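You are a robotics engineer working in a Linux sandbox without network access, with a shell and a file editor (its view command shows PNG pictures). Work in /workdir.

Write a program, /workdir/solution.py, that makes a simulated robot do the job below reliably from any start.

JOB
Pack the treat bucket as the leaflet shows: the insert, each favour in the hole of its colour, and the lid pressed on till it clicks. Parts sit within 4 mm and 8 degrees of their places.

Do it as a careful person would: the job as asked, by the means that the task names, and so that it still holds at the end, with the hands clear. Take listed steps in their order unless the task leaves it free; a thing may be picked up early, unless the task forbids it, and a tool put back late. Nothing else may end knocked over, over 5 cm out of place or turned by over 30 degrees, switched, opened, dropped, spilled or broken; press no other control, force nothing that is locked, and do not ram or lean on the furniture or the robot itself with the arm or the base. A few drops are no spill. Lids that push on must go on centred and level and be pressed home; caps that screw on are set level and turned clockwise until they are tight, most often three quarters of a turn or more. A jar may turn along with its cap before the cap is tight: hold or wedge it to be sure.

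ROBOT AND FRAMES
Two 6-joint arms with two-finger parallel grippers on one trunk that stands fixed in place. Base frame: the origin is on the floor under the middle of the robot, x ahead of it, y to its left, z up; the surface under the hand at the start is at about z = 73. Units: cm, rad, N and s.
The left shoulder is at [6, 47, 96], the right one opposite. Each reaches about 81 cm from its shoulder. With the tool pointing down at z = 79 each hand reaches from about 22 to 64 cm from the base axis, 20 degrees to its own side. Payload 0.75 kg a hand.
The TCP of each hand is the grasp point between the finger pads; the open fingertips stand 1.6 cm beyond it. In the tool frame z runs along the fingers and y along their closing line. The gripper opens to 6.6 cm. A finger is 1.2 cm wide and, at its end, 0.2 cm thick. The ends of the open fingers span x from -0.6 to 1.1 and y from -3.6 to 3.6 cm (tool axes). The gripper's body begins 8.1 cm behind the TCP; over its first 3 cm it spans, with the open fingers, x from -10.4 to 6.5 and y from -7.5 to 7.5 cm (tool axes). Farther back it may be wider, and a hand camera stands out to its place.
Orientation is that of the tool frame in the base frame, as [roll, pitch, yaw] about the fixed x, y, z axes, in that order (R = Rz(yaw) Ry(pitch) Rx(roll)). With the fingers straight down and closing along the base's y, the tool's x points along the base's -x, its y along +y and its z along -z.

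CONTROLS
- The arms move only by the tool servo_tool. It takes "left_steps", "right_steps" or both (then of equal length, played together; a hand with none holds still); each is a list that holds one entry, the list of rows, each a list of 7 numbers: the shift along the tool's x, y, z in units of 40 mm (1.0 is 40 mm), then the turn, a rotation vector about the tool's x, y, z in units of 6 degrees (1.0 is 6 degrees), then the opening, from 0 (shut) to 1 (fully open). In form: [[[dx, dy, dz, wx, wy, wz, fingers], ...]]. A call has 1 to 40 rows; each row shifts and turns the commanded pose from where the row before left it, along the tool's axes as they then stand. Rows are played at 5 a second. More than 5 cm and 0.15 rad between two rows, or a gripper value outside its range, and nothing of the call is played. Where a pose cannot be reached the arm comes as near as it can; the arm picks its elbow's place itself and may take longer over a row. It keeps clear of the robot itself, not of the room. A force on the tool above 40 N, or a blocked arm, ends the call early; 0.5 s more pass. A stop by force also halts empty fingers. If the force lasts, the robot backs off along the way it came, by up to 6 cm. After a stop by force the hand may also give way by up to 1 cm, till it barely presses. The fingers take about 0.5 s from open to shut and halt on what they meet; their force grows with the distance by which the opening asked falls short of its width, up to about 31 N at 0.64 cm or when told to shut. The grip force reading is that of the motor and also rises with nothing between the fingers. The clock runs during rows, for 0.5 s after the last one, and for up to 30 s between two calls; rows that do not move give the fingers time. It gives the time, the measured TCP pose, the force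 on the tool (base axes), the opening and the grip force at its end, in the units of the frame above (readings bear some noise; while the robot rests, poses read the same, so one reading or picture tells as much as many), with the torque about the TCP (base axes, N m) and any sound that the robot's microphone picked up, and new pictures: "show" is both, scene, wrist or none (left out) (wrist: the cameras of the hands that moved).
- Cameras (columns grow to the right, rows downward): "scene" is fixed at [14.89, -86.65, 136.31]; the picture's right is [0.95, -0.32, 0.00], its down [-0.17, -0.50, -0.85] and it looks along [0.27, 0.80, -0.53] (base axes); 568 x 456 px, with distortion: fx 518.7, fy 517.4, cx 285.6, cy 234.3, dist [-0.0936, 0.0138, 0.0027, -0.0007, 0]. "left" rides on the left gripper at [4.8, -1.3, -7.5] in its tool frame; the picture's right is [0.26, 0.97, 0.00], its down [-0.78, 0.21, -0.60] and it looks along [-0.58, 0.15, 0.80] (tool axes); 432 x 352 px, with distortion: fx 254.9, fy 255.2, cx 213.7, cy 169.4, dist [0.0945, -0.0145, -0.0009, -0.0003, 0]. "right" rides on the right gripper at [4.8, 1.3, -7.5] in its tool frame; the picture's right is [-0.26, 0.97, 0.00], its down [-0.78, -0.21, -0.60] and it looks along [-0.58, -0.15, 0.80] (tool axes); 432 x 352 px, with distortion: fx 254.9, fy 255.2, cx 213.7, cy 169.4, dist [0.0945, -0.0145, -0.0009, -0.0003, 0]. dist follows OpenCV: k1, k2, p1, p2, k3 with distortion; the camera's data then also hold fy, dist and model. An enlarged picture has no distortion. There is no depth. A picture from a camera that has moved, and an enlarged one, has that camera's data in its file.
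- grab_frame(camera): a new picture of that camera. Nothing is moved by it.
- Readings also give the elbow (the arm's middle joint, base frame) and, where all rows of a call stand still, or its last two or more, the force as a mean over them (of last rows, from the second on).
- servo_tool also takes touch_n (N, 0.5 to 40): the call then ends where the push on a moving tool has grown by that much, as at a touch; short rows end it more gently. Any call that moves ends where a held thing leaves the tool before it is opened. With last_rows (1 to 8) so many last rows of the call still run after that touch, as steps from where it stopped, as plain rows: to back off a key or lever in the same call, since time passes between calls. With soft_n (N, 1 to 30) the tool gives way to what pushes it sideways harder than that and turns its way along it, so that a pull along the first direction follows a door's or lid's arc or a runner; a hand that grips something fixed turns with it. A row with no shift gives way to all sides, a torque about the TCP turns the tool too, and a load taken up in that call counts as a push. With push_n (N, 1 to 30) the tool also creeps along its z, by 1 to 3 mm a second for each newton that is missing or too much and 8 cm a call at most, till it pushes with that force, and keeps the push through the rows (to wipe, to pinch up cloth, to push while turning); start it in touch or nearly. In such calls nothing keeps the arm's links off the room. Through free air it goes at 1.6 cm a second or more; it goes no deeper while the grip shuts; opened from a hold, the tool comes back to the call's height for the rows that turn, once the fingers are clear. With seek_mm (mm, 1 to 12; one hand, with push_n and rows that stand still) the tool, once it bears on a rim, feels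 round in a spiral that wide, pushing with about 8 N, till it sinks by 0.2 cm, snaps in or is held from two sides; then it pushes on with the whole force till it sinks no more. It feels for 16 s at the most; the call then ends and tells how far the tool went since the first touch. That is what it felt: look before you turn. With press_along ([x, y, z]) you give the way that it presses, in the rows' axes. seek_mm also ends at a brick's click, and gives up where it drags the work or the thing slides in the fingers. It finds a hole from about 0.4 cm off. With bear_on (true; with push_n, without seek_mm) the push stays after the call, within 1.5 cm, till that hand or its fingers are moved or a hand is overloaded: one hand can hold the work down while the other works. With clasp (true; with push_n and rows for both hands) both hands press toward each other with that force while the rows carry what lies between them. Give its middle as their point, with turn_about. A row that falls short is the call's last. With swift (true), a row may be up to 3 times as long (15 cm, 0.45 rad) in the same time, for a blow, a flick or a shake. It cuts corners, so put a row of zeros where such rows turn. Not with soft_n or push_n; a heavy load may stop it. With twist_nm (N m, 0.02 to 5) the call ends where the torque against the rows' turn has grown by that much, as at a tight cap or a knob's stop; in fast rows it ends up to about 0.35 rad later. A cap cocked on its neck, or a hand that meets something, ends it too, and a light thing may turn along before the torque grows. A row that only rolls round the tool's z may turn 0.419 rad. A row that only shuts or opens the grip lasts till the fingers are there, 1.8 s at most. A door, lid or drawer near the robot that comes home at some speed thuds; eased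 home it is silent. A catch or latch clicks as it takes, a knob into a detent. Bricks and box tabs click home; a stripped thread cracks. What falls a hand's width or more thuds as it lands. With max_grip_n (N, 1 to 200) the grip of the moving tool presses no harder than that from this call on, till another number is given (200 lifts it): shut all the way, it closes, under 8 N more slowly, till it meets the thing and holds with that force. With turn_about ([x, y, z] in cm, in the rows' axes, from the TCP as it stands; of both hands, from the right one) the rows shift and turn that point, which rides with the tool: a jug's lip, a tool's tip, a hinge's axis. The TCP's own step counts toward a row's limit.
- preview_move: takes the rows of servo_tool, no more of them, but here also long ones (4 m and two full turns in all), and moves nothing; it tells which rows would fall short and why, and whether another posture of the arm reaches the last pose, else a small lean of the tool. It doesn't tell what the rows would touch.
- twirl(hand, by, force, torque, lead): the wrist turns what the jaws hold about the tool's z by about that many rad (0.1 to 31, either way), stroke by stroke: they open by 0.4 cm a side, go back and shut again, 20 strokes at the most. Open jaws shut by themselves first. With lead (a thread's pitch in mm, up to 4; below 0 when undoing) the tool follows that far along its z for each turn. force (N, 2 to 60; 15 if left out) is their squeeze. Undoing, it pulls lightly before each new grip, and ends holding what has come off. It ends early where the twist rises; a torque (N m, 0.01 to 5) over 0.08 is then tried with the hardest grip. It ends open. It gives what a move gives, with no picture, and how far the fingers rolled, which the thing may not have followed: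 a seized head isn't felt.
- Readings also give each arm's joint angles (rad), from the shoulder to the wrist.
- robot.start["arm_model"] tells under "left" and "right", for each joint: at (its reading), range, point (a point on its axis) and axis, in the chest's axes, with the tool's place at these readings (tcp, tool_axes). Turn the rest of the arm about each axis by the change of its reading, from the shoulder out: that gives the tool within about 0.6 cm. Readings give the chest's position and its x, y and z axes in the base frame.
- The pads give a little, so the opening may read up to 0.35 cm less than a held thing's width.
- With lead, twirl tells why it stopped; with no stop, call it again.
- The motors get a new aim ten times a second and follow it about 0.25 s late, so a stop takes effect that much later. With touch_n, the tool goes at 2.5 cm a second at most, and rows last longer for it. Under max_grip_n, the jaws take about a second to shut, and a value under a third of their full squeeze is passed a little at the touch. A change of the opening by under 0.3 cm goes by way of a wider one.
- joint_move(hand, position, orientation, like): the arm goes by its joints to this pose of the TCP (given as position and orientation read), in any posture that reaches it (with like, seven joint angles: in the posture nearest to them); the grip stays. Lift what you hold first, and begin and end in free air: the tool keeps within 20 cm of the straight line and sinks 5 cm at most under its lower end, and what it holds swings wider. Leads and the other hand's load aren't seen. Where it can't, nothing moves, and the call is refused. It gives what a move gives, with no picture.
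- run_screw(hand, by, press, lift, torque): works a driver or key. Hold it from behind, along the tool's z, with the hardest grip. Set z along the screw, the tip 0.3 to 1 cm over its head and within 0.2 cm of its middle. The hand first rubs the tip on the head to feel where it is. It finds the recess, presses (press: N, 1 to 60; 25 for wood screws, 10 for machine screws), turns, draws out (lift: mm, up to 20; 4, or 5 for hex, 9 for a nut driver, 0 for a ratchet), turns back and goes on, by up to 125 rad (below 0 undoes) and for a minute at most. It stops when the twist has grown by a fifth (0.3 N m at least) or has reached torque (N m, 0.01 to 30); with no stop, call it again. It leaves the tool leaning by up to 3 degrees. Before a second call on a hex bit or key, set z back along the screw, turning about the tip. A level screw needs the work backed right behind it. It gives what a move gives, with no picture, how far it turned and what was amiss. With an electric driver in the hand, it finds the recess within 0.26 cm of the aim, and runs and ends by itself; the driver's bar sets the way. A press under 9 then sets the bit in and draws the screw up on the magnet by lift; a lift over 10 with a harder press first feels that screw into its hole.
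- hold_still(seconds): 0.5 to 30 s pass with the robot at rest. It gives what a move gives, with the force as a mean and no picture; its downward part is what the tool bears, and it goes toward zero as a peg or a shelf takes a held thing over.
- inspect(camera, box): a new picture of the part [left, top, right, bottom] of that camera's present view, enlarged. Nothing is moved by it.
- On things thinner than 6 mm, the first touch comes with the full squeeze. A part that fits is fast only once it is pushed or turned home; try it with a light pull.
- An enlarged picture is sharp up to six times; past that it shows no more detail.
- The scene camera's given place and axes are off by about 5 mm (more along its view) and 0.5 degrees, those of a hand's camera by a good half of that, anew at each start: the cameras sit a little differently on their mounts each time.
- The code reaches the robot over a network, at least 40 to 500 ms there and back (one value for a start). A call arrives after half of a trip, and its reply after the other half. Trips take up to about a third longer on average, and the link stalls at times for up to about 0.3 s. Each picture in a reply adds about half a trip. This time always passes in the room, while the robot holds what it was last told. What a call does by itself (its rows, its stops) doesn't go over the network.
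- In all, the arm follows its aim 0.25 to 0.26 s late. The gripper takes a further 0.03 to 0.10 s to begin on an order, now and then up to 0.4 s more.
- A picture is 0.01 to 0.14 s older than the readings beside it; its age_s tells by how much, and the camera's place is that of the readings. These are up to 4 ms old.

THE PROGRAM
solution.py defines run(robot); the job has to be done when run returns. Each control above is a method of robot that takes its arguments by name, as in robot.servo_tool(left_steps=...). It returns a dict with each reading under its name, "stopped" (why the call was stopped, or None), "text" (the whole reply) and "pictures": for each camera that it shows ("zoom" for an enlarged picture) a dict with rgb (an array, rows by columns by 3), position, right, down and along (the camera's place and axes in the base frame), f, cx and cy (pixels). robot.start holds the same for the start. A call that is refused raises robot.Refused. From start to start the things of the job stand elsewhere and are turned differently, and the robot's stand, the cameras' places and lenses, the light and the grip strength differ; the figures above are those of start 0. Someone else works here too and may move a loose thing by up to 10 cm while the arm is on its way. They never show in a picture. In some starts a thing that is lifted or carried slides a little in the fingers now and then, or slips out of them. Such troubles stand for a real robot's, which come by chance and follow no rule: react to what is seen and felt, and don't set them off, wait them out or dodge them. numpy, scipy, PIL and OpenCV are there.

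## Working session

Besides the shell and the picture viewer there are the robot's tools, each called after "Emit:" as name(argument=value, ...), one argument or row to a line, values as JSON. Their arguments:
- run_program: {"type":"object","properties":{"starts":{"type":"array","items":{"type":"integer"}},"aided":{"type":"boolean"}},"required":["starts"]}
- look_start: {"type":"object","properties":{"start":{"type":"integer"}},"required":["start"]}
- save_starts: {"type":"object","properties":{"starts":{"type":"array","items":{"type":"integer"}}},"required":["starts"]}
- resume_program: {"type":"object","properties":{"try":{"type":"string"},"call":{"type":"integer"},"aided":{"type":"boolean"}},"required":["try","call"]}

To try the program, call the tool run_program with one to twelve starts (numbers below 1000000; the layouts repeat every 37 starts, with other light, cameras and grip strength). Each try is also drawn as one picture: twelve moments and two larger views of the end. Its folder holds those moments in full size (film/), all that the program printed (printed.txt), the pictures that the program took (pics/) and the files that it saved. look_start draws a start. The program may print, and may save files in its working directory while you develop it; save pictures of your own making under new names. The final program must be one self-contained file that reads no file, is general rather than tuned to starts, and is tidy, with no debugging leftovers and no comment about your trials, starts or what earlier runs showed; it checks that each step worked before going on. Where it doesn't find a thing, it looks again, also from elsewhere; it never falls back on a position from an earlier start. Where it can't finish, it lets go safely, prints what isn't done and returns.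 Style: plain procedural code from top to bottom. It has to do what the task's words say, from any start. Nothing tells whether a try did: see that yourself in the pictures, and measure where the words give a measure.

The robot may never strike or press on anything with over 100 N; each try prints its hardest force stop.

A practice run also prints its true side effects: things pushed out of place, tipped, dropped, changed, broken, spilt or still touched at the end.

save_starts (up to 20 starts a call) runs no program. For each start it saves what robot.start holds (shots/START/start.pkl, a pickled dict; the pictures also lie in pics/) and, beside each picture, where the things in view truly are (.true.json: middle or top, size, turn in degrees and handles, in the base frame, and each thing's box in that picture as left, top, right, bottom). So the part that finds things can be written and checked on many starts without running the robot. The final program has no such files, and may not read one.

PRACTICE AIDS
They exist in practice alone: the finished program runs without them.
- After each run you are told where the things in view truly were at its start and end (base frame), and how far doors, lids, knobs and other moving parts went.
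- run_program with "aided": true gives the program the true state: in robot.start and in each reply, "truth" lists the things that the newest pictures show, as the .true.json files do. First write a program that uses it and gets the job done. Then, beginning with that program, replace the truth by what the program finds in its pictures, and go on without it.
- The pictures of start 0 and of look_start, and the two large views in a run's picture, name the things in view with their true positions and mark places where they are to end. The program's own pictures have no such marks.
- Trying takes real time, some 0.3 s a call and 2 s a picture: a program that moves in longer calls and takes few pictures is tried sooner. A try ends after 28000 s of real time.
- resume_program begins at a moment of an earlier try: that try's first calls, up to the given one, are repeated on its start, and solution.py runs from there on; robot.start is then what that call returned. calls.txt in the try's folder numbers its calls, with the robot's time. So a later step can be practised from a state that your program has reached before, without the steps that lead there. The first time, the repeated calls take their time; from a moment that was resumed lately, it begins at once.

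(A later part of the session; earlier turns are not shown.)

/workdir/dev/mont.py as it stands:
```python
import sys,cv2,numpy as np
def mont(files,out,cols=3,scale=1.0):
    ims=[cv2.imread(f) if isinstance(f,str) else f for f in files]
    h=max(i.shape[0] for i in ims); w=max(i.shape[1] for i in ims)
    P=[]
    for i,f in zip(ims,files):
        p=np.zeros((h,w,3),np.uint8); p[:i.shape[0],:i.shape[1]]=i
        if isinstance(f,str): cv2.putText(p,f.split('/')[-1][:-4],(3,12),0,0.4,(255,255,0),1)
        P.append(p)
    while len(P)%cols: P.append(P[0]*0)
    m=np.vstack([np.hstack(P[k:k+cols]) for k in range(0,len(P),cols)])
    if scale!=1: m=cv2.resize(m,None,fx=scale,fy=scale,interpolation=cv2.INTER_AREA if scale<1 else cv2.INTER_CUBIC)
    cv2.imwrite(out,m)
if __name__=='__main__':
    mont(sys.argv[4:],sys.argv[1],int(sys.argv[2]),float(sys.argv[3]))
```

```bash
cd /workdir && cat src/50_main.py dev/logwrap.py dev/rl.py dev/exp6.py dev/d.sh dev/v.py dev/w.py dev/t15.py dev/t16.py
```

```text
# ---------------------------------------------------------------- handling

def above(hand, pose, height):
    return forward(hand, rise(hand, pose, np.array([height]))[0])


def load(hand):
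    """Where the thing in a hand is."""
    return tool(hand) @ ARM[hand]["grasp"]


def holding(hand):
    """Whether the fingers still have their thing between them."""
    arm = ARM[hand]
    return abs(arm["width"] + 0.1 - grip_width(arm["holds"], inv(arm["grasp"]))) < 0.5


def shifted(before, after):
    """Whether two poses differ so much that a plan made for the one does not hold for the other."""
    return np.abs(steps_of(inv(before) @ after) / [1, 1, 1, 0.15, 0.15, 0.15]).max() > 1


def approach(hand, goal, height=np.inf):
    """Go high over a pose, see that nothing has been moved, and come down to a height over it.
    Tells whether all that went."""
    high = max(CLEAR_Z - carry(goal, lowest_point(hand)[None])[0, 2], 3.0)
    return (park(other_hand(hand)) and travel(hand, above(hand, goal, high)) and all_in_place(hand)
            and (height > high - 0.5 or travel(hand, above(hand, goal, height))))


def pick(hand, name, grip):
    """Grip a thing and lift it a little. Tells whether it is held; if not, what was seen of it is noted for a new plan."""
    arm, width, planned = ARM[hand], float(grip_width(name, grip)), POSE[name]
    set_opening(hand, width + 1.6)
    if not examine(hand, name, inverse(hand, planned @ grip)):
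        find_again(name, planned[:3, 3])
        return False
    if shifted(planned, POSE[name]) or not approach(hand, POSE[name] @ grip, 4.5):
        return False
    if not sight(name, [close_up(hand, name)], False) or shifted(planned, POSE[name]):
        return False
    goal = POSE[name] @ grip
    settle(hand, above(hand, goal, 4.0), 0.3)
    if not (glide(hand, goal, 0.7) and settle(hand, goal, 0.15)):
        dbg('approach failed', (tool(hand) - goal)[:3, 3])
        return False
    set_opening(hand, 0.0, 0.4)
    dbg('gripped', name, arm['width'], width, steps_of(inv(goal) @ tool(hand)))
    grasp = inv(tool(hand)) @ POSE[name]
    grasp[1, 3] = inv(grip)[1, 3]
    arm.update(holds=name, grasp=grasp)
    del POSE[name]
    if holding(hand):
        glide(hand, above(hand, tool(hand), 2.5), 0.5, False)
    return True


def let_go(hand):
    """Ease off, open the fingers gently and draw them up, clear of the thing."""
    arm = ARM[hand]
    play(hand, [chain(hand, arm["q"] + lag(hand, 0, arm["q"]))])
    POSE[arm["holds"]], arm["holds"] = load(hand), None
    set_opening(hand, arm["width"] + 1.0, 0.4)
    glide(hand, above(hand, tool(hand), 5.0), 0.6)


def look_at_load(hand):
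    return look(hand, carry(load(hand), skin(ARM[hand]["holds"])))


def measure_load(hand, shots):
    """Find how the held thing sits in the fingers. Tells whether the pictures show it."""
    name, known = ARM[hand]["holds"], load(hand)
    twist = 0.003 if PARTS[name][0][1] and name != "insert" else 0.1
    shots = [dict(shot, q=ARM[hand]["q"], held={name: known}) for shot in shots]     # it rides with the camera
    pose, support, doubt = fit(name, shots, known, [0.5, 0.5, 0.3, 0.05, 0.05, twist], 0.6)
    dbg('load', name, [s['id'] for s in shots], (pose - known)[:3, 3], np.degrees(steps_of(inv(known) @ pose)[3:]), float(support), doubt[:3])
    if support > 0.5:
        ARM[hand]["grasp"] = inv(tool(hand)) @ pose
    return support > 0.5


def off(hand, place):
    """How the held thing lies against a place: its shift in the base frame, and its turn."""
    return np.r_[(load(hand) - place)[:3, 3], steps_of(inv(place) @ load(hand))[3:]]


def hover(hand, place, height):
    """Bring the held thing to a height over a place, a centimetre at a time. Tells whether it followed."""
    goal, start = place @ inv(ARM[hand]["grasp"]), off(hand, place)[2]
    for level in np.linspace(start, height, int(max(start - height, 0)) + 2)[1:]:
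        if not glide(hand, above(hand, goal, level), 0.7) or off(hand, place)[2] > level + 0.9:
            dbg('hover failed', float(level), off(hand, place)[:3])
            return False
    settle(hand, above(hand, goal, height), 0.2)
    return holding(hand)


def creep(hand, place, drop, steer=True):
    """Lower a held thing by drop cm and put right what it is off its place sideways. The wrist does that, as it has
    the least friction. Tells whether the move ran."""
    change = inverse(hand, shift(z=-drop) @ tool(hand)) - joints(hand)
    if steer:
        trials = joints(hand) + change + np.vstack([np.zeros(6), 1e-4 * np.eye(6)[3:]])
        misses = steps_of(inv(place) @ forward(hand, trials) @ ARM[hand]["grasp"])[:, [0, 1, 5]]
        change[3:] -= np.clip(np.linalg.solve((misses[1:] - misses[0]).T / 1e-4, misses[0]), -0.02, 0.02)
    return inch(hand, change)


def lower(hand, place, depth, force, step, steer=True):
    """Creep straight down until the held thing is depth cm under a place, pushing by about force N at the most.
    Tells whether nothing was in its way."""
    slack, unhindered, free = 0.8, np.inf, True     # slack: how much farther to command without the thing following
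    while off(hand, place)[2] > -depth:
        before = off(hand, place)[2]
        if not creep(hand, place, step, steer and free):
            return False
        gone, push = before - off(hand, place)[2], WORK["reply"][hand + "_wrist_force"][2]
        free = gone > 0.6 * step
        slack, unhindered = (0.6, min(unhindered, push)) if free else (slack - step + gone, unhindered)
        dbg('  creep', off(hand, place)[:3], np.degrees(off(hand, place)[3:]), slack, np.array(WORK['reply'][hand + '_wrist_force']))
        if slack < 0 or (not free and push > unhindered + force):
            return False
    return True


def centre(hand, place):
    """Bring the held thing right over a place."""
    for _ in range(6):
        if np.abs(off(hand, place)[[0, 1, 5]] / [0.06, 0.06, 0.012]).max() < 1 or not creep(hand, place, 0.03):
            break
        dbg('  align', off(hand, place)[:3], np.degrees(off(hand, place)[3:]))


def land(hand, place, steer=True):
    """Lower the held thing until it stands. Tells whether it then is at the place."""
    if hover(hand, place, 0.7):
        lower(hand, place, 0.7, 4, 0.22, steer)
    dbg('landed', off(hand, place)[:3], np.degrees(off(hand, place)[3:]))
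    return holding(hand) and abs(off(hand, place)[2]) < 0.6


def set_down(hand, place):
    """Put the held thing on the board."""
    return (approach(hand, place @ inv(ARM[hand]["grasp"]), 3.0) and holding(hand)
            and measure_load(hand, [look_at_load(hand)]) and land(hand, place, False))


def lower_insert(hand, place):
    return (approach(hand, place @ inv(ARM[hand]["grasp"])) and holding(hand)
            and measure_load(hand, [look(hand)]) and land(hand, place))


def aim(hand, target, place, shots):
    """Measure the target of a held thing. Gives the place on the target as it now is, or None."""
    known = POSE[target]
    pose, support, doubt = fit(target, shots, known, leeway(target, known, 1.0), 0.8)
    dbg('aim', target, [s['id'] for s in shots], (pose - known)[:3, 3], np.degrees(steps_of(inv(known) @ pose)[3:]), float(support), doubt[:3])
    if support < 0.5:
        return None
    record(target, pose)
    return pose @ inv(known) @ place


def slot_favour(hand, place):
    mouth = place @ shift(z=DISC_HEIGHT - INSERT_FLOOR)
    if not (approach(hand, mouth @ inv(ARM[hand]["grasp"])) and holding(hand)):
        return False
    shots, top = [], tool(hand)
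    for side in (2.5, -2.5):      # seen against its own ring, its foot would not show
        glide(hand, top @ shift(y=side))
        shots.append(look_at_load(hand))
    if not (measure_load(hand, shots) and travel(hand, above(hand, mouth @ inv(ARM[hand]["grasp"]), 3.0))):
        return False
    mouth = aim(hand, "insert", mouth, [look(hand)])
    for attempt in range(5):
        if mouth is None or not hover(hand, mouth, 0.9):
            return False
        mouth = aim(hand, "insert", mouth, [look(hand), look(hand, carry(mouth, circle(3.0)))])
        if mouth is None:
            return False
        centre(hand, mouth)
        if lower(hand, mouth, 0.7, 8, 0.15):
            return land(hand, mouth @ shift(z=INSERT_FLOOR - DISC_HEIGHT))
        dbg('BLOCKED', look(hand, carry(mouth, circle(3.0)))['id'])
    return False


def press_lid(hand, place):
    if not (approach(hand, place @ inv(ARM[hand]["grasp"])) and holding(hand)):
        return False
    for height in (2.0, 1.2):
        shots = [look(hand)]
        place = aim(hand, "bucket", place, shots)
        if place is None or not (measure_load(hand, shots) and hover(hand, place, height)):
            return False
    centre(hand, place)
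    lower(hand, place, 0.6, 5, 0.15)
    for force in (15, 22, 30):
        play(hand, [ARM[hand]["command"]] * 8, push_n=force, press_along=(-tool(hand)[2, :3]).tolist())
        ARM[hand].update(command=read_pose(WORK["reply"], hand), adrift=True)
        dbg('press', force, off(hand, place)[:3], np.degrees(off(hand, place)[3:]), WORK['reply'].get('heard'))
        if WORK["reply"].get("heard"):
            return True
    return False


def put(hand, place, final):
    """Put the held thing at a place; if that fails, at its final place or on the board as things then are."""
    arm = ARM[hand]
    name = arm["holds"]
    for attempt in range(7):
        if not holding(hand):
            dbg('DROPPED', name, arm['width'], load(hand)[:3, 3])
            place, arm["holds"] = load(hand)[:3, 3], None
            set_opening(hand, FULL_OPENING)
            find_again(name, place)
            return
        if attempt:
            if final:
                check("bucket")
            final = final and attempt < 3
            place = best_way(hand, name, inv(arm["grasp"])[None], [0], *(final_places if final else resting_places)(name))[2]
        method = dict(insert=lower_insert, lid=press_lid).get(name, slot_favour) if final else set_down
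        if place is not None and method(hand, place):
            break
        dbg('PUT FAILED', ARM[hand]['width'])
    let_go(hand)


def at_its_place(name):
    """Whether a thing is where it is to be packed."""
    places, middle = final_places(name)[0], shift(z=PARTS[name][-1][0][2] / 2)
    misses = steps_of(inv(places @ middle) @ POSE[name] @ middle)
    miss = misses[np.argmin(np.linalg.norm(misses[:, 3:], axis=1))]
    dbg('at its place', name, miss[:3], np.degrees(miss[3:]))
    return np.linalg.norm(miss[:3]) < 0.8 and np.linalg.norm(miss[3:5]) < 0.12


def pack(name):
    """Take a thing to its place, by way of the board if need be. Tells whether it was seen there."""
    for _ in range(12):
        if name not in POSE:
            return False
        cost, hand, grip, place, final = choose(name)
        dbg('CHOOSE', name, float(cost), hand, final, None if hand is None else (place[:3, 3], round(float(np.degrees(np.arctan2(-grip[2, 0], -grip[2, 2]))))))
        if hand is None:
            return False
        if pick(hand, name, grip):
            put(hand, place, final)
            if final and name in POSE and (sight(name, [close_up(hand, name)], False) or check(name)) and at_its_place(name):
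                return True
    return False


def calibrate_arms():
    """Find the insert and calibrate both arms on it. Tells whether that worked."""
    for aside in (0.0, 0.2, -0.2, 0.0):
        shots, sightings = survey("right", aside) + survey("left", aside), []
        poses = (locate("insert", [shot]) for shot in shots[::-1])
        POSE["insert"] = next((pose for pose in poses if pose is not None), None)
        if POSE["insert"] is not None and all(calibrate_on_insert(hand, sightings) for hand in HANDS):
            return True
        del POSE["insert"]
    return False


def find_things():
    """Tells whether all things were found."""
    shots = survey("right") + survey("left")
    for name in ["holder", "bucket", "lid", *FAVOURS]:
        pose = locate(name, shots)
        if pose is not None:
            POSE[name] = pose
        elif not find_again(name, POSE["insert"][:3, 3]):
            return False
    return check("bucket")


def run(robot):
    set_up(robot)
    if calibrate_arms() and find_things():
        for name in ["insert", *FAVOURS, "lid"]:
            if not pack(name):
                print("failed", name)
                break
            WORK["packed"].append(name)
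    for hand in HANDS:
        park(hand)


# ======== development only ========
import pickle as _pk, time as _tm, traceback as _tb
_LOG = dict(shots=[], events=[], calls=[])
_OUT = []
def dbg(*a):
    np.set_printoptions(precision=2, suppress=True, linewidth=220)
    _OUT.append('[%d %.0fs] ' % (len(_LOG['calls']), _LOG.get('t', 0)) + ' '.join(('%.2f' % x if isinstance(x, float) else str(x)) for x in a))
class _Robot:
    def __init__(s, r): s._r = r; s.start = r.start; s.Refused = r.Refused
    def __getattr__(s, n):
        f = getattr(s._r, n)
        def g(**k):
            r = f(**k)
            _LOG['t'] = r.get('time', _LOG.get('t', 0))
            _LOG['calls'].append((n, k, {a: b for a, b in r.items() if a not in ('pictures',)}))
            if r.get('truth'): _LOG['truth'] = {t['name']: t for t in r['truth']}
            if r.get('stopped'): dbg('STOPPED', r['stopped'])
            for key in r:
                if 'out of reach' in key: dbg('REACH', key[:5], r[key])
                if 'sound' in key or 'hear' in key: dbg('SOUND', key, r[key])
            return r
        return g
_look = look
def look(*a, **k):
    s = _look(*a, **k)
    _LOG['shots'].append(dict({a: b for a, b in s.items() if a != 'maps'}, eye=eye(s), call=len(_LOG['calls']), truth=_LOG.get('truth'),
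        pose={a: b.copy() for a, b in POSE.items()}, holds=ARM[s['hand']]['holds'], grasp=ARM[s['hand']]['grasp']))
    s['id'] = len(_LOG['shots']) - 1
    return s
_run = run
def run(robot):
    try:
        _run(_Robot(robot))
    except Exception:
        dbg(_tb.format_exc()); print(_tb.format_exc()[-600:])
    finally:
        open('dbg.txt', 'w').write('\n'.join(_OUT) + '\n')
        _LOG['arm'] = ARM; _LOG['start'] = {k: v for k, v in robot.start.items()}; _LOG['work'] = {k: v for k, v in WORK.items() if k != 'robot'}
        _pk.dump(_LOG, open('log.pkl', 'wb'))
from lib import *
import lib
QUIET=[True]
def dbg(*a):
    if not QUIET[0]: print(*a)
lib.dbg=dbg
def load(run):
    d=run if os.path.isdir(run) else glob.glob(f'/workdir/runs/{run}')[-1]
    L=pickle.load(open(d+'/log.pkl','rb')); ARM.update(L['arm']); WORK.update(L['work']); POSE.clear()
    for s in L['shots']: s['maps']={}; s.setdefault('held',{}); s.setdefault('near',None)
    n=int(d.rstrip('/').split('start')[-1]); L['n']=n; L['dir']=d
    L['T0']={t['name']:t for f in glob.glob(f'/workdir/shots/{n%37}/pics/*.true.json') for t in json.load(open(f))['things']}
    return L
def err(n,P,T):
    if P is None: return 'NONE'
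    h=PARTS[n][0][0][2]/2 if n in FAVOURS else 0; c=np.array([[0,0,h]])
    e=(carry(P,c)-carry(T,c))[0]; a=np.degrees(angle_between(P[:3,2],T[:3,2])); y=''
    if n=='insert' or not PARTS[n][0][1]:
        m=360 if n=='insert' else 90 if 'jelly' in n else 180; y=' y%.0f'%((np.degrees(steps_of(inv(T)@P)[5])+m/2)%m-m/2)
    return '%.1f/%.1f t%.0f%s'%(np.hypot(*e[:2]),e[2],a,y)
_load=load
def load(run):
    L=_load(run)
    for t in L['start'].get('truth') or []: L['T0'][t['name']]=t
    b=L['T0']['bucket kit board']
    if 'favour holder' not in L['T0']:
        c=(shift(*b['centre'])@turn('z',np.radians(b['yaw']+90))@shift(2.5,27.15))[:3,3]
        L['T0']['favour holder']=dict(b,centre=c,foot_top_z=[73.9,75.1])
    return L

def slot_favour(hand, place):
    mouth = place @ shift(z=DISC_HEIGHT - INSERT_FLOOR)
    if not (approach(hand, mouth @ inv(ARM[hand]["grasp"])) and holding(hand)):
        return False
    shots, top = [look_at_load(hand)], tool(hand); g0=ARM[hand]['grasp']
    for x,y in ((0,2.5),(-3,0),(0,-2.5),(3,0)):
        glide(hand, top @ shift(x,y))
        shots.append(look_at_load(hand))
    if not (measure_load(hand, shots) and travel(hand, above(hand, mouth @ inv(ARM[hand]["grasp"]), 3.0))):
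        return False
    mouth = aim(hand, "insert", mouth, [look(hand)])
    shots.append(look_at_load(hand))
    hover(hand, mouth, 0.9)
    shots.append(look_at_load(hand))
    _LOG.setdefault('sets',[]).append((ARM[hand]['holds'],[s['id'] for s in shots],g0))
    mouth = aim(hand, "insert", mouth, [look(hand), look(hand, carry(mouth, circle(3.0)))])
    a=WORK['dice'].uniform(0,6.3); wrong=shift(0.3*np.cos(a),0.3*np.sin(a))@mouth
    centre(hand, wrong)
    ok=lower(hand, wrong, 0.7, 5, 0.15)
    dbg('WRONG', ok, off(hand,mouth)[:3], look(hand, carry(mouth, circle(3.0)))['id'])
    if not ok:
        play(hand, [ARM[hand]["command"]] * 4, push_n=4, seek_mm=4, press_along=(-tool(hand)[2, :3]).tolist())
        ARM[hand].update(command=read_pose(WORK["reply"], hand), adrift=True)
        dbg('SEEK', off(hand,mouth)[:3], np.degrees(off(hand,mouth)[3:]), np.array(WORK['reply'][hand+'_wrist_force']), [l for l in WORK['reply']['text'].split('\n') if not l.startswith(('left_','right_','chest','truth','time'))][:3], look(hand, carry(mouth, circle(3.0)))['id'])
        if off(hand,mouth)[2]>-0.3:
            hover(hand, mouth, 3.0); measure_load(hand,[look_at_load(hand)]); hover(hand, mouth, 0.9); centre(hand, mouth)
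            if not lower(hand, mouth, 0.7, 8, 0.15): return False
    return land(hand, mouth @ shift(z=INSERT_FLOOR - DISC_HEIGHT))
#!/bin/bash
# d.sh RUN [pattern to start from] : the log without the routine lines
grep -v "calib\|locate\|creep\|align\|at grip" /workdir/runs/$1/dbg.txt | sed -n "/${2:-.}/,\$p" | sed 's/array(//; s/  */ /g' | cut -c1-${4:-170} | head -${3:-60}
# python dev/v.py RUN id id ... : shots with the poses believed when they were taken (or after, with +)
from rl import *
def items(s): return [(k,v) for k,v in {**s['pose'],**s['held']}.items()]
if __name__=='__main__':
    ims=[]
    for a in sys.argv[1:]:
        if 'start' in a: L=load(a); S=L['shots']; continue
        i=int(a.strip('+r')); s=S[i]
        it=[] if a.endswith('r') else items(S[min(i+1,len(S)-1)]) if a.endswith('+') else items(s)
        ims.append(draw(s,it,cam=s['eye'],text='%d:%s %s'%(L['n'],a,s['hand'])))
    mont(ims,'/workdir/out/a.png',min(len(ims),3 if len(ims) in (3,5,6,9) else 4 if len(ims)>4 else 2))
# python dev/w.py RUN id ... : shot with grasp and poses as believed at the next shot (held thing re-posed with this shot's tool pose)
from rl import *
ims=[]
for a in sys.argv[1:]:
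    if 'start' in a: L=load(a); S=L['shots']; continue
    i=int(a.strip('r')); s=S[i]; h=s['hand']
    nx=next(x for x in S[i+1:] if x['call']>s['call']+1)
    it=[] if a.endswith('r') else [('insert',nx['pose']['insert']),(s['holds'],forward(h,s['q']+ARM[h]['errors'][:6])@nx['grasp'])]
    ims.append(draw(s,it,cam=s['eye'],text='%d:%s %s'%(L['n'],a,s['hand'])))
mont(ims,'/workdir/out/a.png',min(len(ims),3 if len(ims) in (3,5,6,9) else 4 if len(ims)>4 else 2))
from rl import *
L=load(sys.argv[1]); a,b=int(sys.argv[2]),int(sys.argv[3]); h=sys.argv[4]
for i in range(a,b):
    n,k,r=L['calls'][i]
    if h+'_position' not in r: print(i,n); continue
    q=unchain(h,read_pose(r,h)); T=forward(h,q+ARM[h]['errors'][:6])
    print(i,n,{x:(len(v[0]) if 'steps' in x else v) for x,v in k.items() if x not in('position','orientation','like')},T[:3,3],q,'str %.1f ease %.1f'%(stretch(h,T),ease(h,T)),np.array(r[h+'_wrist_force']),r[h+'_grip_width'],r['stopped'])
from rl import *
L=load(sys.argv[1]); nm=sys.argv[2]; last=None
for i,(n,k,r) in enumerate([(0,0,L['start'])]+L['calls']):
    for t in r.get('truth') or []:
        if t['name']==nm:
            c=(t['centre'],t['tilt'],t['yaw'])
            if c!=last: print(i,c)
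            last=c
```

```bash
cd /workdir && export OMP_NUM_THREADS=1; dev/d.sh 014_start27 "CHOOSE crayon" 70 200
```

```text
[109 234s] CHOOSE crayon box 16.03 left False ([26.6 , 10.05, 73.9 ]), 90)
[112 243s] sight left crayon box [35] [ 0.69 -10.54 0.23] [-179.77 -2.58 -0.46] [0.86 1. 0.45 0.45]
[114 248s] sight left crayon box [35, 36] [-0.02 0.01 -0. ] [0.03 0.05 1.21] [1. 0.85 0.46 0.38]
[116 253s] sight left crayon box [35, 36, 37] [ 0.01 0.01 -0.02] [-0.07 -0.26 -0.54] [0.95 0.75 0.34 0.38]
[116 253s] CHOOSE crayon box 13.59 left False ([23.57, 5.57, 73.9 ]), 90)
[119 257s] sight left crayon box [38] [ 0.03 -0.01 -0.06] [ 0.11 -0.77 -2.23] [1.01 0.84 0.69 0.72]
[121 262s] sight left crayon box [38, 39] [0.01 0.02 0.04] [-0.19 0.88 -0.15] [0.99 0.85 0.5 0.53]
[123 266s] sight left crayon box [38, 39, 40] [-0.01 0. 0.04] [-0.03 -0.01 1.51] [1. 0.82 0.35 0.39]
[126 269s] watch [41] 0.96
[128 272s] sight left crayon box [43] [0.11 0.03 0.42] [-0.47 2.87 0.58] [1.01]
[131 278s] gripped crayon box 3.51 3.55 [-0.05 0.04 0.14 0. 0. 0. ]
[136 290s] watch [44] 0.91
[138 293s] load crayon box [46] [-0.12 -0.02 0.11] [-0.78 0.65 0.88] 0.96 [0.08 0.05 0.04]
[147 301s] landed [ 0.26 -0.21 0.19] [ 0.37 -0.5 0.01]
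[150 306s] CHOOSE crayon box 7.39 right False ([ 47.46, -14.07, 73.9 ]), -10)
[154 318s] sight right crayon box [47] [-0.22 -0.31 -0.17] [-0.38 0.91 -1.77] [0.95]
[157 323s] watch [48] 0.94
[159 325s] sight right crayon box [50] [ 0.05 0.1 -0.14] [ 0.01 -0.26 0.14] [0.82]
[165 332s] gripped crayon box 1.62 1.65 [ 0.1 0.07 -0.2 -0. 0. 0.01]
[169 339s] watch [51] 1.00
[171 342s] load crayon box [53] [ 0.04 -0.07 -0.09] [-0.75 0.1 -0.39] 0.88 [0.02 0.01 0.06]
[183 352s] landed [ 0.28 0.25 -0.34] [0.77 0.3 0.14]
[186 356s] CHOOSE crayon box 3.11 right True ([32.47, 0.61, 74.89]), -10)
[189 364s] sight right crayon box [54] [-0.08 0.21 -0.24] [-0.77 -0.64 1.32] [0.99]
[192 366s] watch [55] 1.00
[194 369s] sight right crayon box [57] [ 0.11 -0.22 0.38] [-0.01 0.44 -0.41] [0.89]
[197 375s] gripped crayon box 3.51 3.55 [ 0.05 0.06 0.21 -0. -0. -0. ]
[201 385s] watch [58, 59] 1.00
[210 391s] load crayon box [60, 61, 62, 63, 64] [-0.09 -0.05 -0.01] [ 0.77 0.29 -0.26] 0.95 [0. 0.01 0.02]
[212 394s] aim insert [65] [-0.11 0.04 0.05] [ 0.07 -0.11 -0.12] 0.68 [0.06 0.07 0.07]
[220 398s] aim insert [68, 69] [-0.02 0.05 0.05] [ 0.07 -0.49 -0.05] 0.88 [0.05 0.04 0.05]
[229 405s] WRONG False [-0.09 -0.24 -0.14] 70
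[230 417s] STOPPED stopped in row 4 (right hand): it sank and bears again, or is held from two sides; the commanded pose is now the measured one
[231 417s] SEEK [-0.24 1.02 -0.61] [-1.41 0.35 -1.06] [-1.3 -0.6 -1.3] ["right joints allow a turn about the tool's z of: [0.698, -5.236]", 'the right tool went since the first touch: [-0.39, 1.1, -0.
[232 418s] hover failed 3.65 [-0.31 1.14 4.65]
[232 418s] landed [-0.31 1.14 4.65] [-1.02 -1.69 0.13]
[232 418s] PUT FAILED 3.51
[235 430s] sight left bucket [72] [-0.07 0.14 0.13] [-1.53 0.71 0. ] [1.01]
[237 433s] sight left insert [73] [ 0.02 -0.24 -0.12] [ 0.19 0.63 -0.13] [0.8 0.8 0.08 0.07 0.06 0.05]
[242 447s] watch [74, 75] 1.00
[251 454s] load crayon box [76, 77, 78, 79, 80] [ 0.14 -0.12 -0.09] [ 2.19 2.49 -0.34] 0.40 [0.01 0.02 0.03]
[251 454s] PUT FAILED 3.51
[254 464s] sight left bucket [81] [ 0.02 -0.14 -0.08] [ 0.05 -0.42 -0. ] [1.01]
[256 467s] sight left insert [82] [0.07 0.1 0.1 ] [-0.42 0.28 -0.08] [0.83 0.82 0.04 0.06 0.05 0.02]
[260 479s] watch [83, 84] 1.00
[269 486s] load crayon box [85, 86, 87, 88, 89] [-0.07 -0.22 -0.02] [ 3.04 2.95 -0.64] 0.41 [0.01 0.02 0.03]
[269 486s] PUT FAILED 3.51
[272 496s] sight left bucket [90] [-0. 0.06 0.01] [0.07 0.15 0. ] [1.01]
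[274 499s] sight left insert [91] [-0.03 -0.08 -0.02] [0.23 0.25 0.27] [0.81 0.74 0.08 0.08 0.06 0.04]
[278 511s] watch [92] 1.00
[280 514s] load crayon box [94] [-0.09 -0.16 -0.32] [ 0.34 -0.16 0.5 ] 0.28 [0.3 0.26 0.09]
[280 514s] PUT FAILED 3.51
[283 517s] watch [95] 1.00
[285 520s] load crayon box [97] [-0.19 0.1 -0.33] [ 0.92 -0.05 0.19] 0.27 [0.31 0.29 0.09]
[285 520s] PUT FAILED 3.51
[288 524s] watch [98, 99] 1.00
[290 527s] load crayon box [100] [-0.05 -0.1 -0.33] [-0.1 0.14 0.59] 0.29 [0.23 0.26 0.09]
[290 527s] PUT FAILED 3.51
[293 531s] watch [101] 1.00
[295 534s] load crayon box [103] [-0.09 -0.12 -0.33] [-0.01 -0.09 0.57] 0.29 [0.23 0.26 0.09]
[295 534s] PUT FAILED 3.51
[299 538s] sight right crayon box [104] [ 0.25 -0.24 0. ] [-0.42 -0.01 1.45] [0.08]
[301 541s] sight right crayon box [105] [-0. 0.07 0.02] [-0.2 0.09 84.17] [0.04 0.05 0.11 0.15 0.07 0.1 ]
[303 544s] sight right crayon box [106] [-0.2 0.42 0.02] [ -0.05 -0.17 -63.31] [0.03 0.03 0.02 0.05 0.08 0.02]
[305 548s] sight right crayon box [107] [0.65 0.45 0.05] [ 0.1 -0.25 64.66] [0.1 0.07 0.12 0.12 0.07 0.09]
[314 563s] sight right crayon box [111] [7.26 7.38 0.15] [179.84 -1. 0.55] [0.86 1. 0.34 0.35]
[316 567s] sight right crayon box [111, 112] [ 0. 0.01 -0.03] [ 0.45 -0.26 -0.01] [1.01 0.85 0.3 0.33]
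[318 570s] sight right crayon box [111, 112, 113] [ 0.05 -0.07 0.04] [ 0.23 0.01 -0.11] [0.97 0.81 0.25 0.22]
[318 570s] at its place crayon box [-18.14 -4.33 -4.53] [-87.44 -23.82 23.41]
[318 570s] CHOOSE crayon box 14.09 right False ([ 56.33, -36.62, 73.9 ]), -75)
```

```bash
cd /workdir && export OMP_NUM_THREADS=1; dev/d.sh 014_start36 "CHOOSE crayon" 90 200; cat dev/lib.py
```

```text
[117 261s] CHOOSE crayon box 5.64 left False ([30.57, -1.21, 73.9 ]), 0)
[121 272s] sight left crayon box [39] [-0.32 0.35 0.47] [ 0.58 -1.11 12.99] [1.01]
[121 272s] CHOOSE crayon box 5.60 left False ([30.59, -2.71, 73.9 ]), 0)
[124 276s] sight left crayon box [40] [ 0.04 0.04 -0.05] [-0.13 -0.14 0.1 ] [1.01]
[127 279s] watch [41] 0.99
[129 282s] sight left crayon box [43] [ 0.01 -0.02 -0.08] [-0.13 -0.29 -0.32] [0.94]
[132 289s] gripped crayon box 3.51 3.55 [ 0.16 -0.01 0.16 -0. -0. 0. ]
[136 296s] watch [44, 45] 0.99
[138 300s] load crayon box [46] [ 0.01 0.02 -0.07] [-0.86 0.04 0.23] 0.99 [0.01 0.02 0.03]
[150 314s] landed [ 0.05 -0.2 -0.2 ] [0.13 0.39 0.44]
[153 319s] CHOOSE crayon box 1.62 right True ([ 45.27, -15.71, 74.89]), -5)
[157 332s] sight right crayon box [47] [ 0.06 -0.24 -0.08] [-0.12 -0.95 -0.12] [1.01]
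[160 336s] watch [48] 0.91
[162 339s] sight right crayon box [50] [ 0.09 0.11 -0.01] [-0.11 0.17 0.3 ] [0.97]
[165 346s] gripped crayon box 3.51 3.55 [-0.06 -0.03 0.01 -0. -0. 0. ]
[169 352s] watch [51, 52] 0.98
[178 363s] load crayon box [53, 54, 55, 56, 57] [-0. 0.01 -0.04] [ 0.24 0.09 -0.11] 0.95 [0. 0.01 0.02]
[180 366s] aim insert [58] [-0.03 -0.05 0.01] [ 0.12 -0.22 -0.29] 0.71 [0.08 0.05 0.06]
[186 369s] aim insert [61, 62] [0. 0.06 0.02] [0.24 0.07 0.09] 0.85 [0.04 0.04 0.03]
[198 384s] WRONG False [ 0.19 -0.24 -0.07] 63
[200 401s] SEEK [ 0.42 0.5 -0.29] [-0.21 0.22 -0.46] [-0.9 -0.4 9.1] ["right joints allow a turn about the tool's z of: [3.665, -2.443]", 'the right tool went since the first touch: [0.15, 0.68, -0.21
[205 407s] load crayon box [65] [ 0.19 -0.64 0.21] [-1.99 4.86 -1.02] 0.62 [0.02 0.02 0.05]
[217 421s] PUT FAILED 3.51
[220 431s] sight left bucket [66] [-0.15 0.07 0.08] [-1.37 0.67 -0. ] [1.01]
[222 434s] sight left insert [67] [-0.04 0.05 -0.13] [-0.63 -0.07 -1.21] [0.86 0.85 0.35 0.05 0.06 0.05]
[222 434s] PUT FAILED 3.51
[224 439s] sight left bucket [68] [-0.08 -0.1 -0.04] [ 0.31 -0.19 -0. ] [1.01]
[226 441s] sight left insert [69] [-0.08 -0.06 -0.08] [ 0.19 0.14 -0.04] [0.96]
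[226 441s] PUT FAILED 3.51
[228 444s] sight left bucket [70] [0.07 0.1 0. ] [ 0.19 -0.03 -0. ] [1.01]
[230 448s] sight left insert [71] [0.09 0.05 0.01] [-0.04 0.06 0.06] [0.95]
[235 460s] watch [72, 73] 0.90
[237 464s] load crayon box [74] [-0.3 0.24 0.01] [2.06 0.09 1.09] 0.61 [0.02 0.02 0.05]
[244 473s] landed [-0.07 0.02 -0.12] [-0. 0.2 0.37]
[248 478s] sight right crayon box [75] [-0.36 -0.44 -0.02] [ 0.32 -0.04 0.03] [0.91]
[248 478s] at its place crayon box [-0.86 15.19 -1.01] [ 0.16 -0.21 -27.95]
[248 478s] CHOOSE crayon box 2.59 right True ([ 45.11, -15.63, 74.73]), -10)
[251 484s] sight right crayon box [76] [ 0.34 0.09 -0.32] [-0.11 0.39 -1.18] [0.97]
[254 487s] watch [77] 0.89
[256 491s] sight right crayon box [79] [-0.21 -0.01 0.49] [-0.11 -0.85 1.46] [0.87]
[263 503s] gripped crayon box 3.51 3.55 [-0.13 0.08 -0.29 0. -0.01 -0. ]
[267 508s] watch [80, 81] 1.00
[276 519s] load crayon box [82, 83, 84, 85, 86] [ 0.03 -0.05 -0.09] [-0.16 0.51 -0.19] 0.97 [0. 0.01 0.02]
[278 522s] aim insert [87] [ 0.13 -0.08 0.26] [0.17 0.33 0.18] 0.91 [0.05 0.04 0.05]
[285 526s] aim insert [90, 91] [-0.02 -0.11 -0.12] [ 0.06 -0.27 -0.08] 0.92 [0.04 0.04 0.04]
[298 541s] WRONG False [-0.21 0.11 -0.02] 92
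[300 559s] SEEK [-0.13 -0.03 -0.29] [-0.18 -0.78 0.09] [-1.6 -2.7 7.5] ["right joints allow a turn about the tool's z of: [3.491, -2.443]", 'the right tool went since the first touch: [-0.02, -0.23, -
[306 566s] load crayon box [94] [-0.37 0.01 0.24] [2.59 0.61 0.8 ] 0.91 [0.01 0.02 0.05]
[314 576s] PUT FAILED 3.51
[317 585s] sight left bucket [95] [-0.03 -0.13 0.03] [-0.49 0.1 -0. ] [1.01]
[319 591s] sight left insert [96] [ 0.03 -0.15 -0.06] [ 0.07 0.17 -1.05] [0.91]
[324 602s] watch [97, 98] 1.00
[333 613s] load crayon box [99, 100, 101, 102, 103] [ 0.04 -0.03 -0.01] [-0.42 0.01 -0.19] 0.95 [0. 0.01 0.02]
[335 616s] aim insert [104] [0.02 0.02 0.13] [ 0.11 0.16 -0.37] 0.86 [0.05 0.05 0.05]
[342 620s] aim insert [107, 108] [-0.04 0. -0.03] [-0.03 -0.26 -0. ] 0.91 [0.04 0.04 0.04]
[354 634s] WRONG False [-0.21 0.24 -0.04] 109
[356 652s] SEEK [-0.05 0.8 -0.21] [ 0.39 -0.59 1.06] [ 5. 6.7 12.2] ["right joints allow a turn about the tool's z of: [3.491, -2.443]", 'the right tool went since the first touch: [0.15, 0.55, -0.18]
[363 660s] load crayon box [111] [-0.08 0.12 0.21] [ 0.63 0.97 -0.86] 0.56 [0.03 0.02 0.06]
[384 684s] PUT FAILED 3.51
[387 693s] sight left bucket [112] [ 0.19 0.1 -0.21] [ 0.37 -0.06 0. ] [1.]
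[389 698s] sight left insert [113] [-0.12 -0.08 -0.12] [-0.39 -0.26 -1.3 ] [0.84 0.83 0.09 0.05 0.05 0.06]
[394 711s] watch [114, 115] 1.00
[403 721s] load crayon box [116, 117, 118, 119, 120] [ 0.01 -0.1 -0.01] [-0.36 0.63 0.05] 0.53 [0.01 0.01 0.03]
[405 724s] aim insert [121] [ 0.16 -0.12 0.11] [ 0.22 0.08 -0.02] 0.51 [0.06 0.06 0.06]
[414 731s] aim insert [124, 125] [-0.02 0.02 -0.07] [ 0.19 0.13 -0. ] 0.55 [0.05 0.05 0.05]
[429 748s] WRONG False [ 0.02 -0.17 0.04] 126
[431 766s] SEEK [ 0.08 0.13 -0.01] [0.14 0.63 0.05] [-1.7 -1.7 9.5] ["right joints allow a turn about the tool's z of: [3.491, -2.443]", 'the right tool went since the first touch: [0.06, 0.39, -0.07]
[435 771s] load crayon box [128] [ 0.01 0.12 -0.02] [0.1 0.12 0.2 ] 0.51 [0.04 0.02 0.07]
[448 786s] PUT FAILED 3.51
[451 795s] sight left bucket [129] [-0.35 -0.44 0.21] [-0.18 -0.02 0. ] [0.99]
[453 800s] sight left insert [130] [-0.29 -0.01 0.07] [-0.69 0.1 1.5 ] [0.73 0.72 0.29 0.09 0.11 0.1 ]
[458 812s] watch [131, 132] 0.90
[460 816s] load crayon box [133] [-0.03 -0.04 -0.02] [-0.07 0.33 0.14] 0.52 [0.04 0.02 0.06]
[468 826s] landed [-0.13 0.01 -0.22] [ 0.09 0.06 -0.02]
[472 831s] sight right crayon box [134] [-0.05 -0.28 -0.01] [ 0.67 0.37 -1.85] [0.5]
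[474 835s] sight right crayon box [135] [ 0. -0.22 0.01] [ 0.56 0.61 -1.67] [0.55 0.3 0.3 0.26 0.31 0.54]
[474 835s] at its place crayon box [-9.35 8.68 -1.24] [ 0.43 0.39 -28.99]
[474 835s] CHOOSE crayon box 2.96 right True ([ 44.87, -16.1 , 74.88]), -10)
[477 839s] sight right crayon box [136] [-0.07 -0.07 -0. ] [ 0.49 0.35 -0.01] [0.49 0.31 0.3 0.21 0.31 0.29]
[479 845s] sight right crayon box [137] [-0.05 0.08 0.01] [-0.24 -0.17 57.88] [0.14 0.14 0.15 0.09 0.1 0.1 ]
[481 852s] sight right crayon box [138] [-0.02 -0.06 0.1 ] [0.06 0.65 0.24] [0.25 0.25 0.11 0.12 0.07 0.09]
[490 870s] sight right crayon box [142] [ 0.11 -0.12 -0.07] [-0.12 -1.75 -0.05] [0.19 0.16 0.15 0.15]
[492 876s] sight right crayon box [142, 143] [-7.84 -6.94 -0.41] [177.24 -5.88 -0.44] [0.28 0.29 0.2 0.23]
[494 882s] sight right crayon box [142, 143, 144] [-7.72 -6.74 -0.42] [177.32 -8.61 0.37] [0.25 0.26 0.24 0.25]
[510 922s] sight right crayon box [151] [-7.56 -7.2 -0. ] [179.97 1.36 0.13] [0.84 0.98 0.61 0.61]
[512 926s] sight right crayon box [151, 152] [-0.04 0.01 0.09] [ 0.08 0.2 -0.57] [0.9 0.74 0.43 0.45]
[514 930s] sight right crayon box [151, 152, 153] [ 0. -0. -0.02] [-0.01 -0.06 -0.34] [0.94 0.77 0.37 0.37]
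[514 930s] CHOOSE crayon box inf None False None
import glob,pickle,sys,os,json,time
sys.path.insert(0,'/workdir/dev')
from mont import mont
for f in sorted(glob.glob('/workdir/src/*.py')): exec(compile(open(f).read(),f,'exec'),globals())
np.set_printoptions(precision=2,suppress=True,linewidth=220)
TN={'insert':'card insert','lid':'bucket lid','bucket':'treat bucket','holder':'favour holder'}
def true_pose(T,name):
    t=T[TN.get(name,name)]; yaw=np.radians(t['yaw']+90)
    if t['tilt']>45:
        return shift(*t['centre'])@turn('z',yaw)@turn('y',np.pi/2)@shift(z=-PARTS[name][0][0][2]/2)
    return shift(t['centre'][0],t['centre'][1],t['foot_top_z'][0])@turn('z',yaw)
def draw(shot,items,cam=None,k=1,text=''):
    im=cv2.resize(shot['rgb'][...,::-1],None,fx=k,fy=k,interpolation=cv2.INTER_CUBIC); cam=eye(shot) if cam is None else cam
    m=cv2.resize((layer(shot,'open')*255).astype(np.uint8),None,fx=k,fy=k)
    cv2.drawContours(im,cv2.findContours((m<128).astype(np.uint8),cv2.RETR_LIST,cv2.CHAIN_APPROX_NONE)[0],-1,(0,140,255),1)
    for name,pose in items:
        if name not in PARTS: continue
        tc=inv(cam)@pose
        for col,P,w,o in outline(name,inv(tc)[:3,3]):
            for u in pixels(shot,carry(tc,P)):
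                if abs(u).max()<5000: cv2.circle(im,tuple(((u+0.5)*k*8-4).astype(int)),8,(255,0,255) if col!='purple' else (0,255,255),-1,cv2.LINE_AA,3)
    if text: cv2.putText(im,text,(3,14),0,0.45,(0,0,0),3); cv2.putText(im,text,(3,14),0,0.45,(255,255,255),1)
    return im
```

```bash
cd /workdir && export OMP_NUM_THREADS=1; python dev/v.py 014_start27 60 76 94 014_start36 99 116 134; ls runs/014_start36; cat runs/014_start36/printed.txt | tail -20
```

```text
calls.txt
dbg.txt
film
film.png
log.pkl
pics
printed.txt
solution.py
failed crayon box
```

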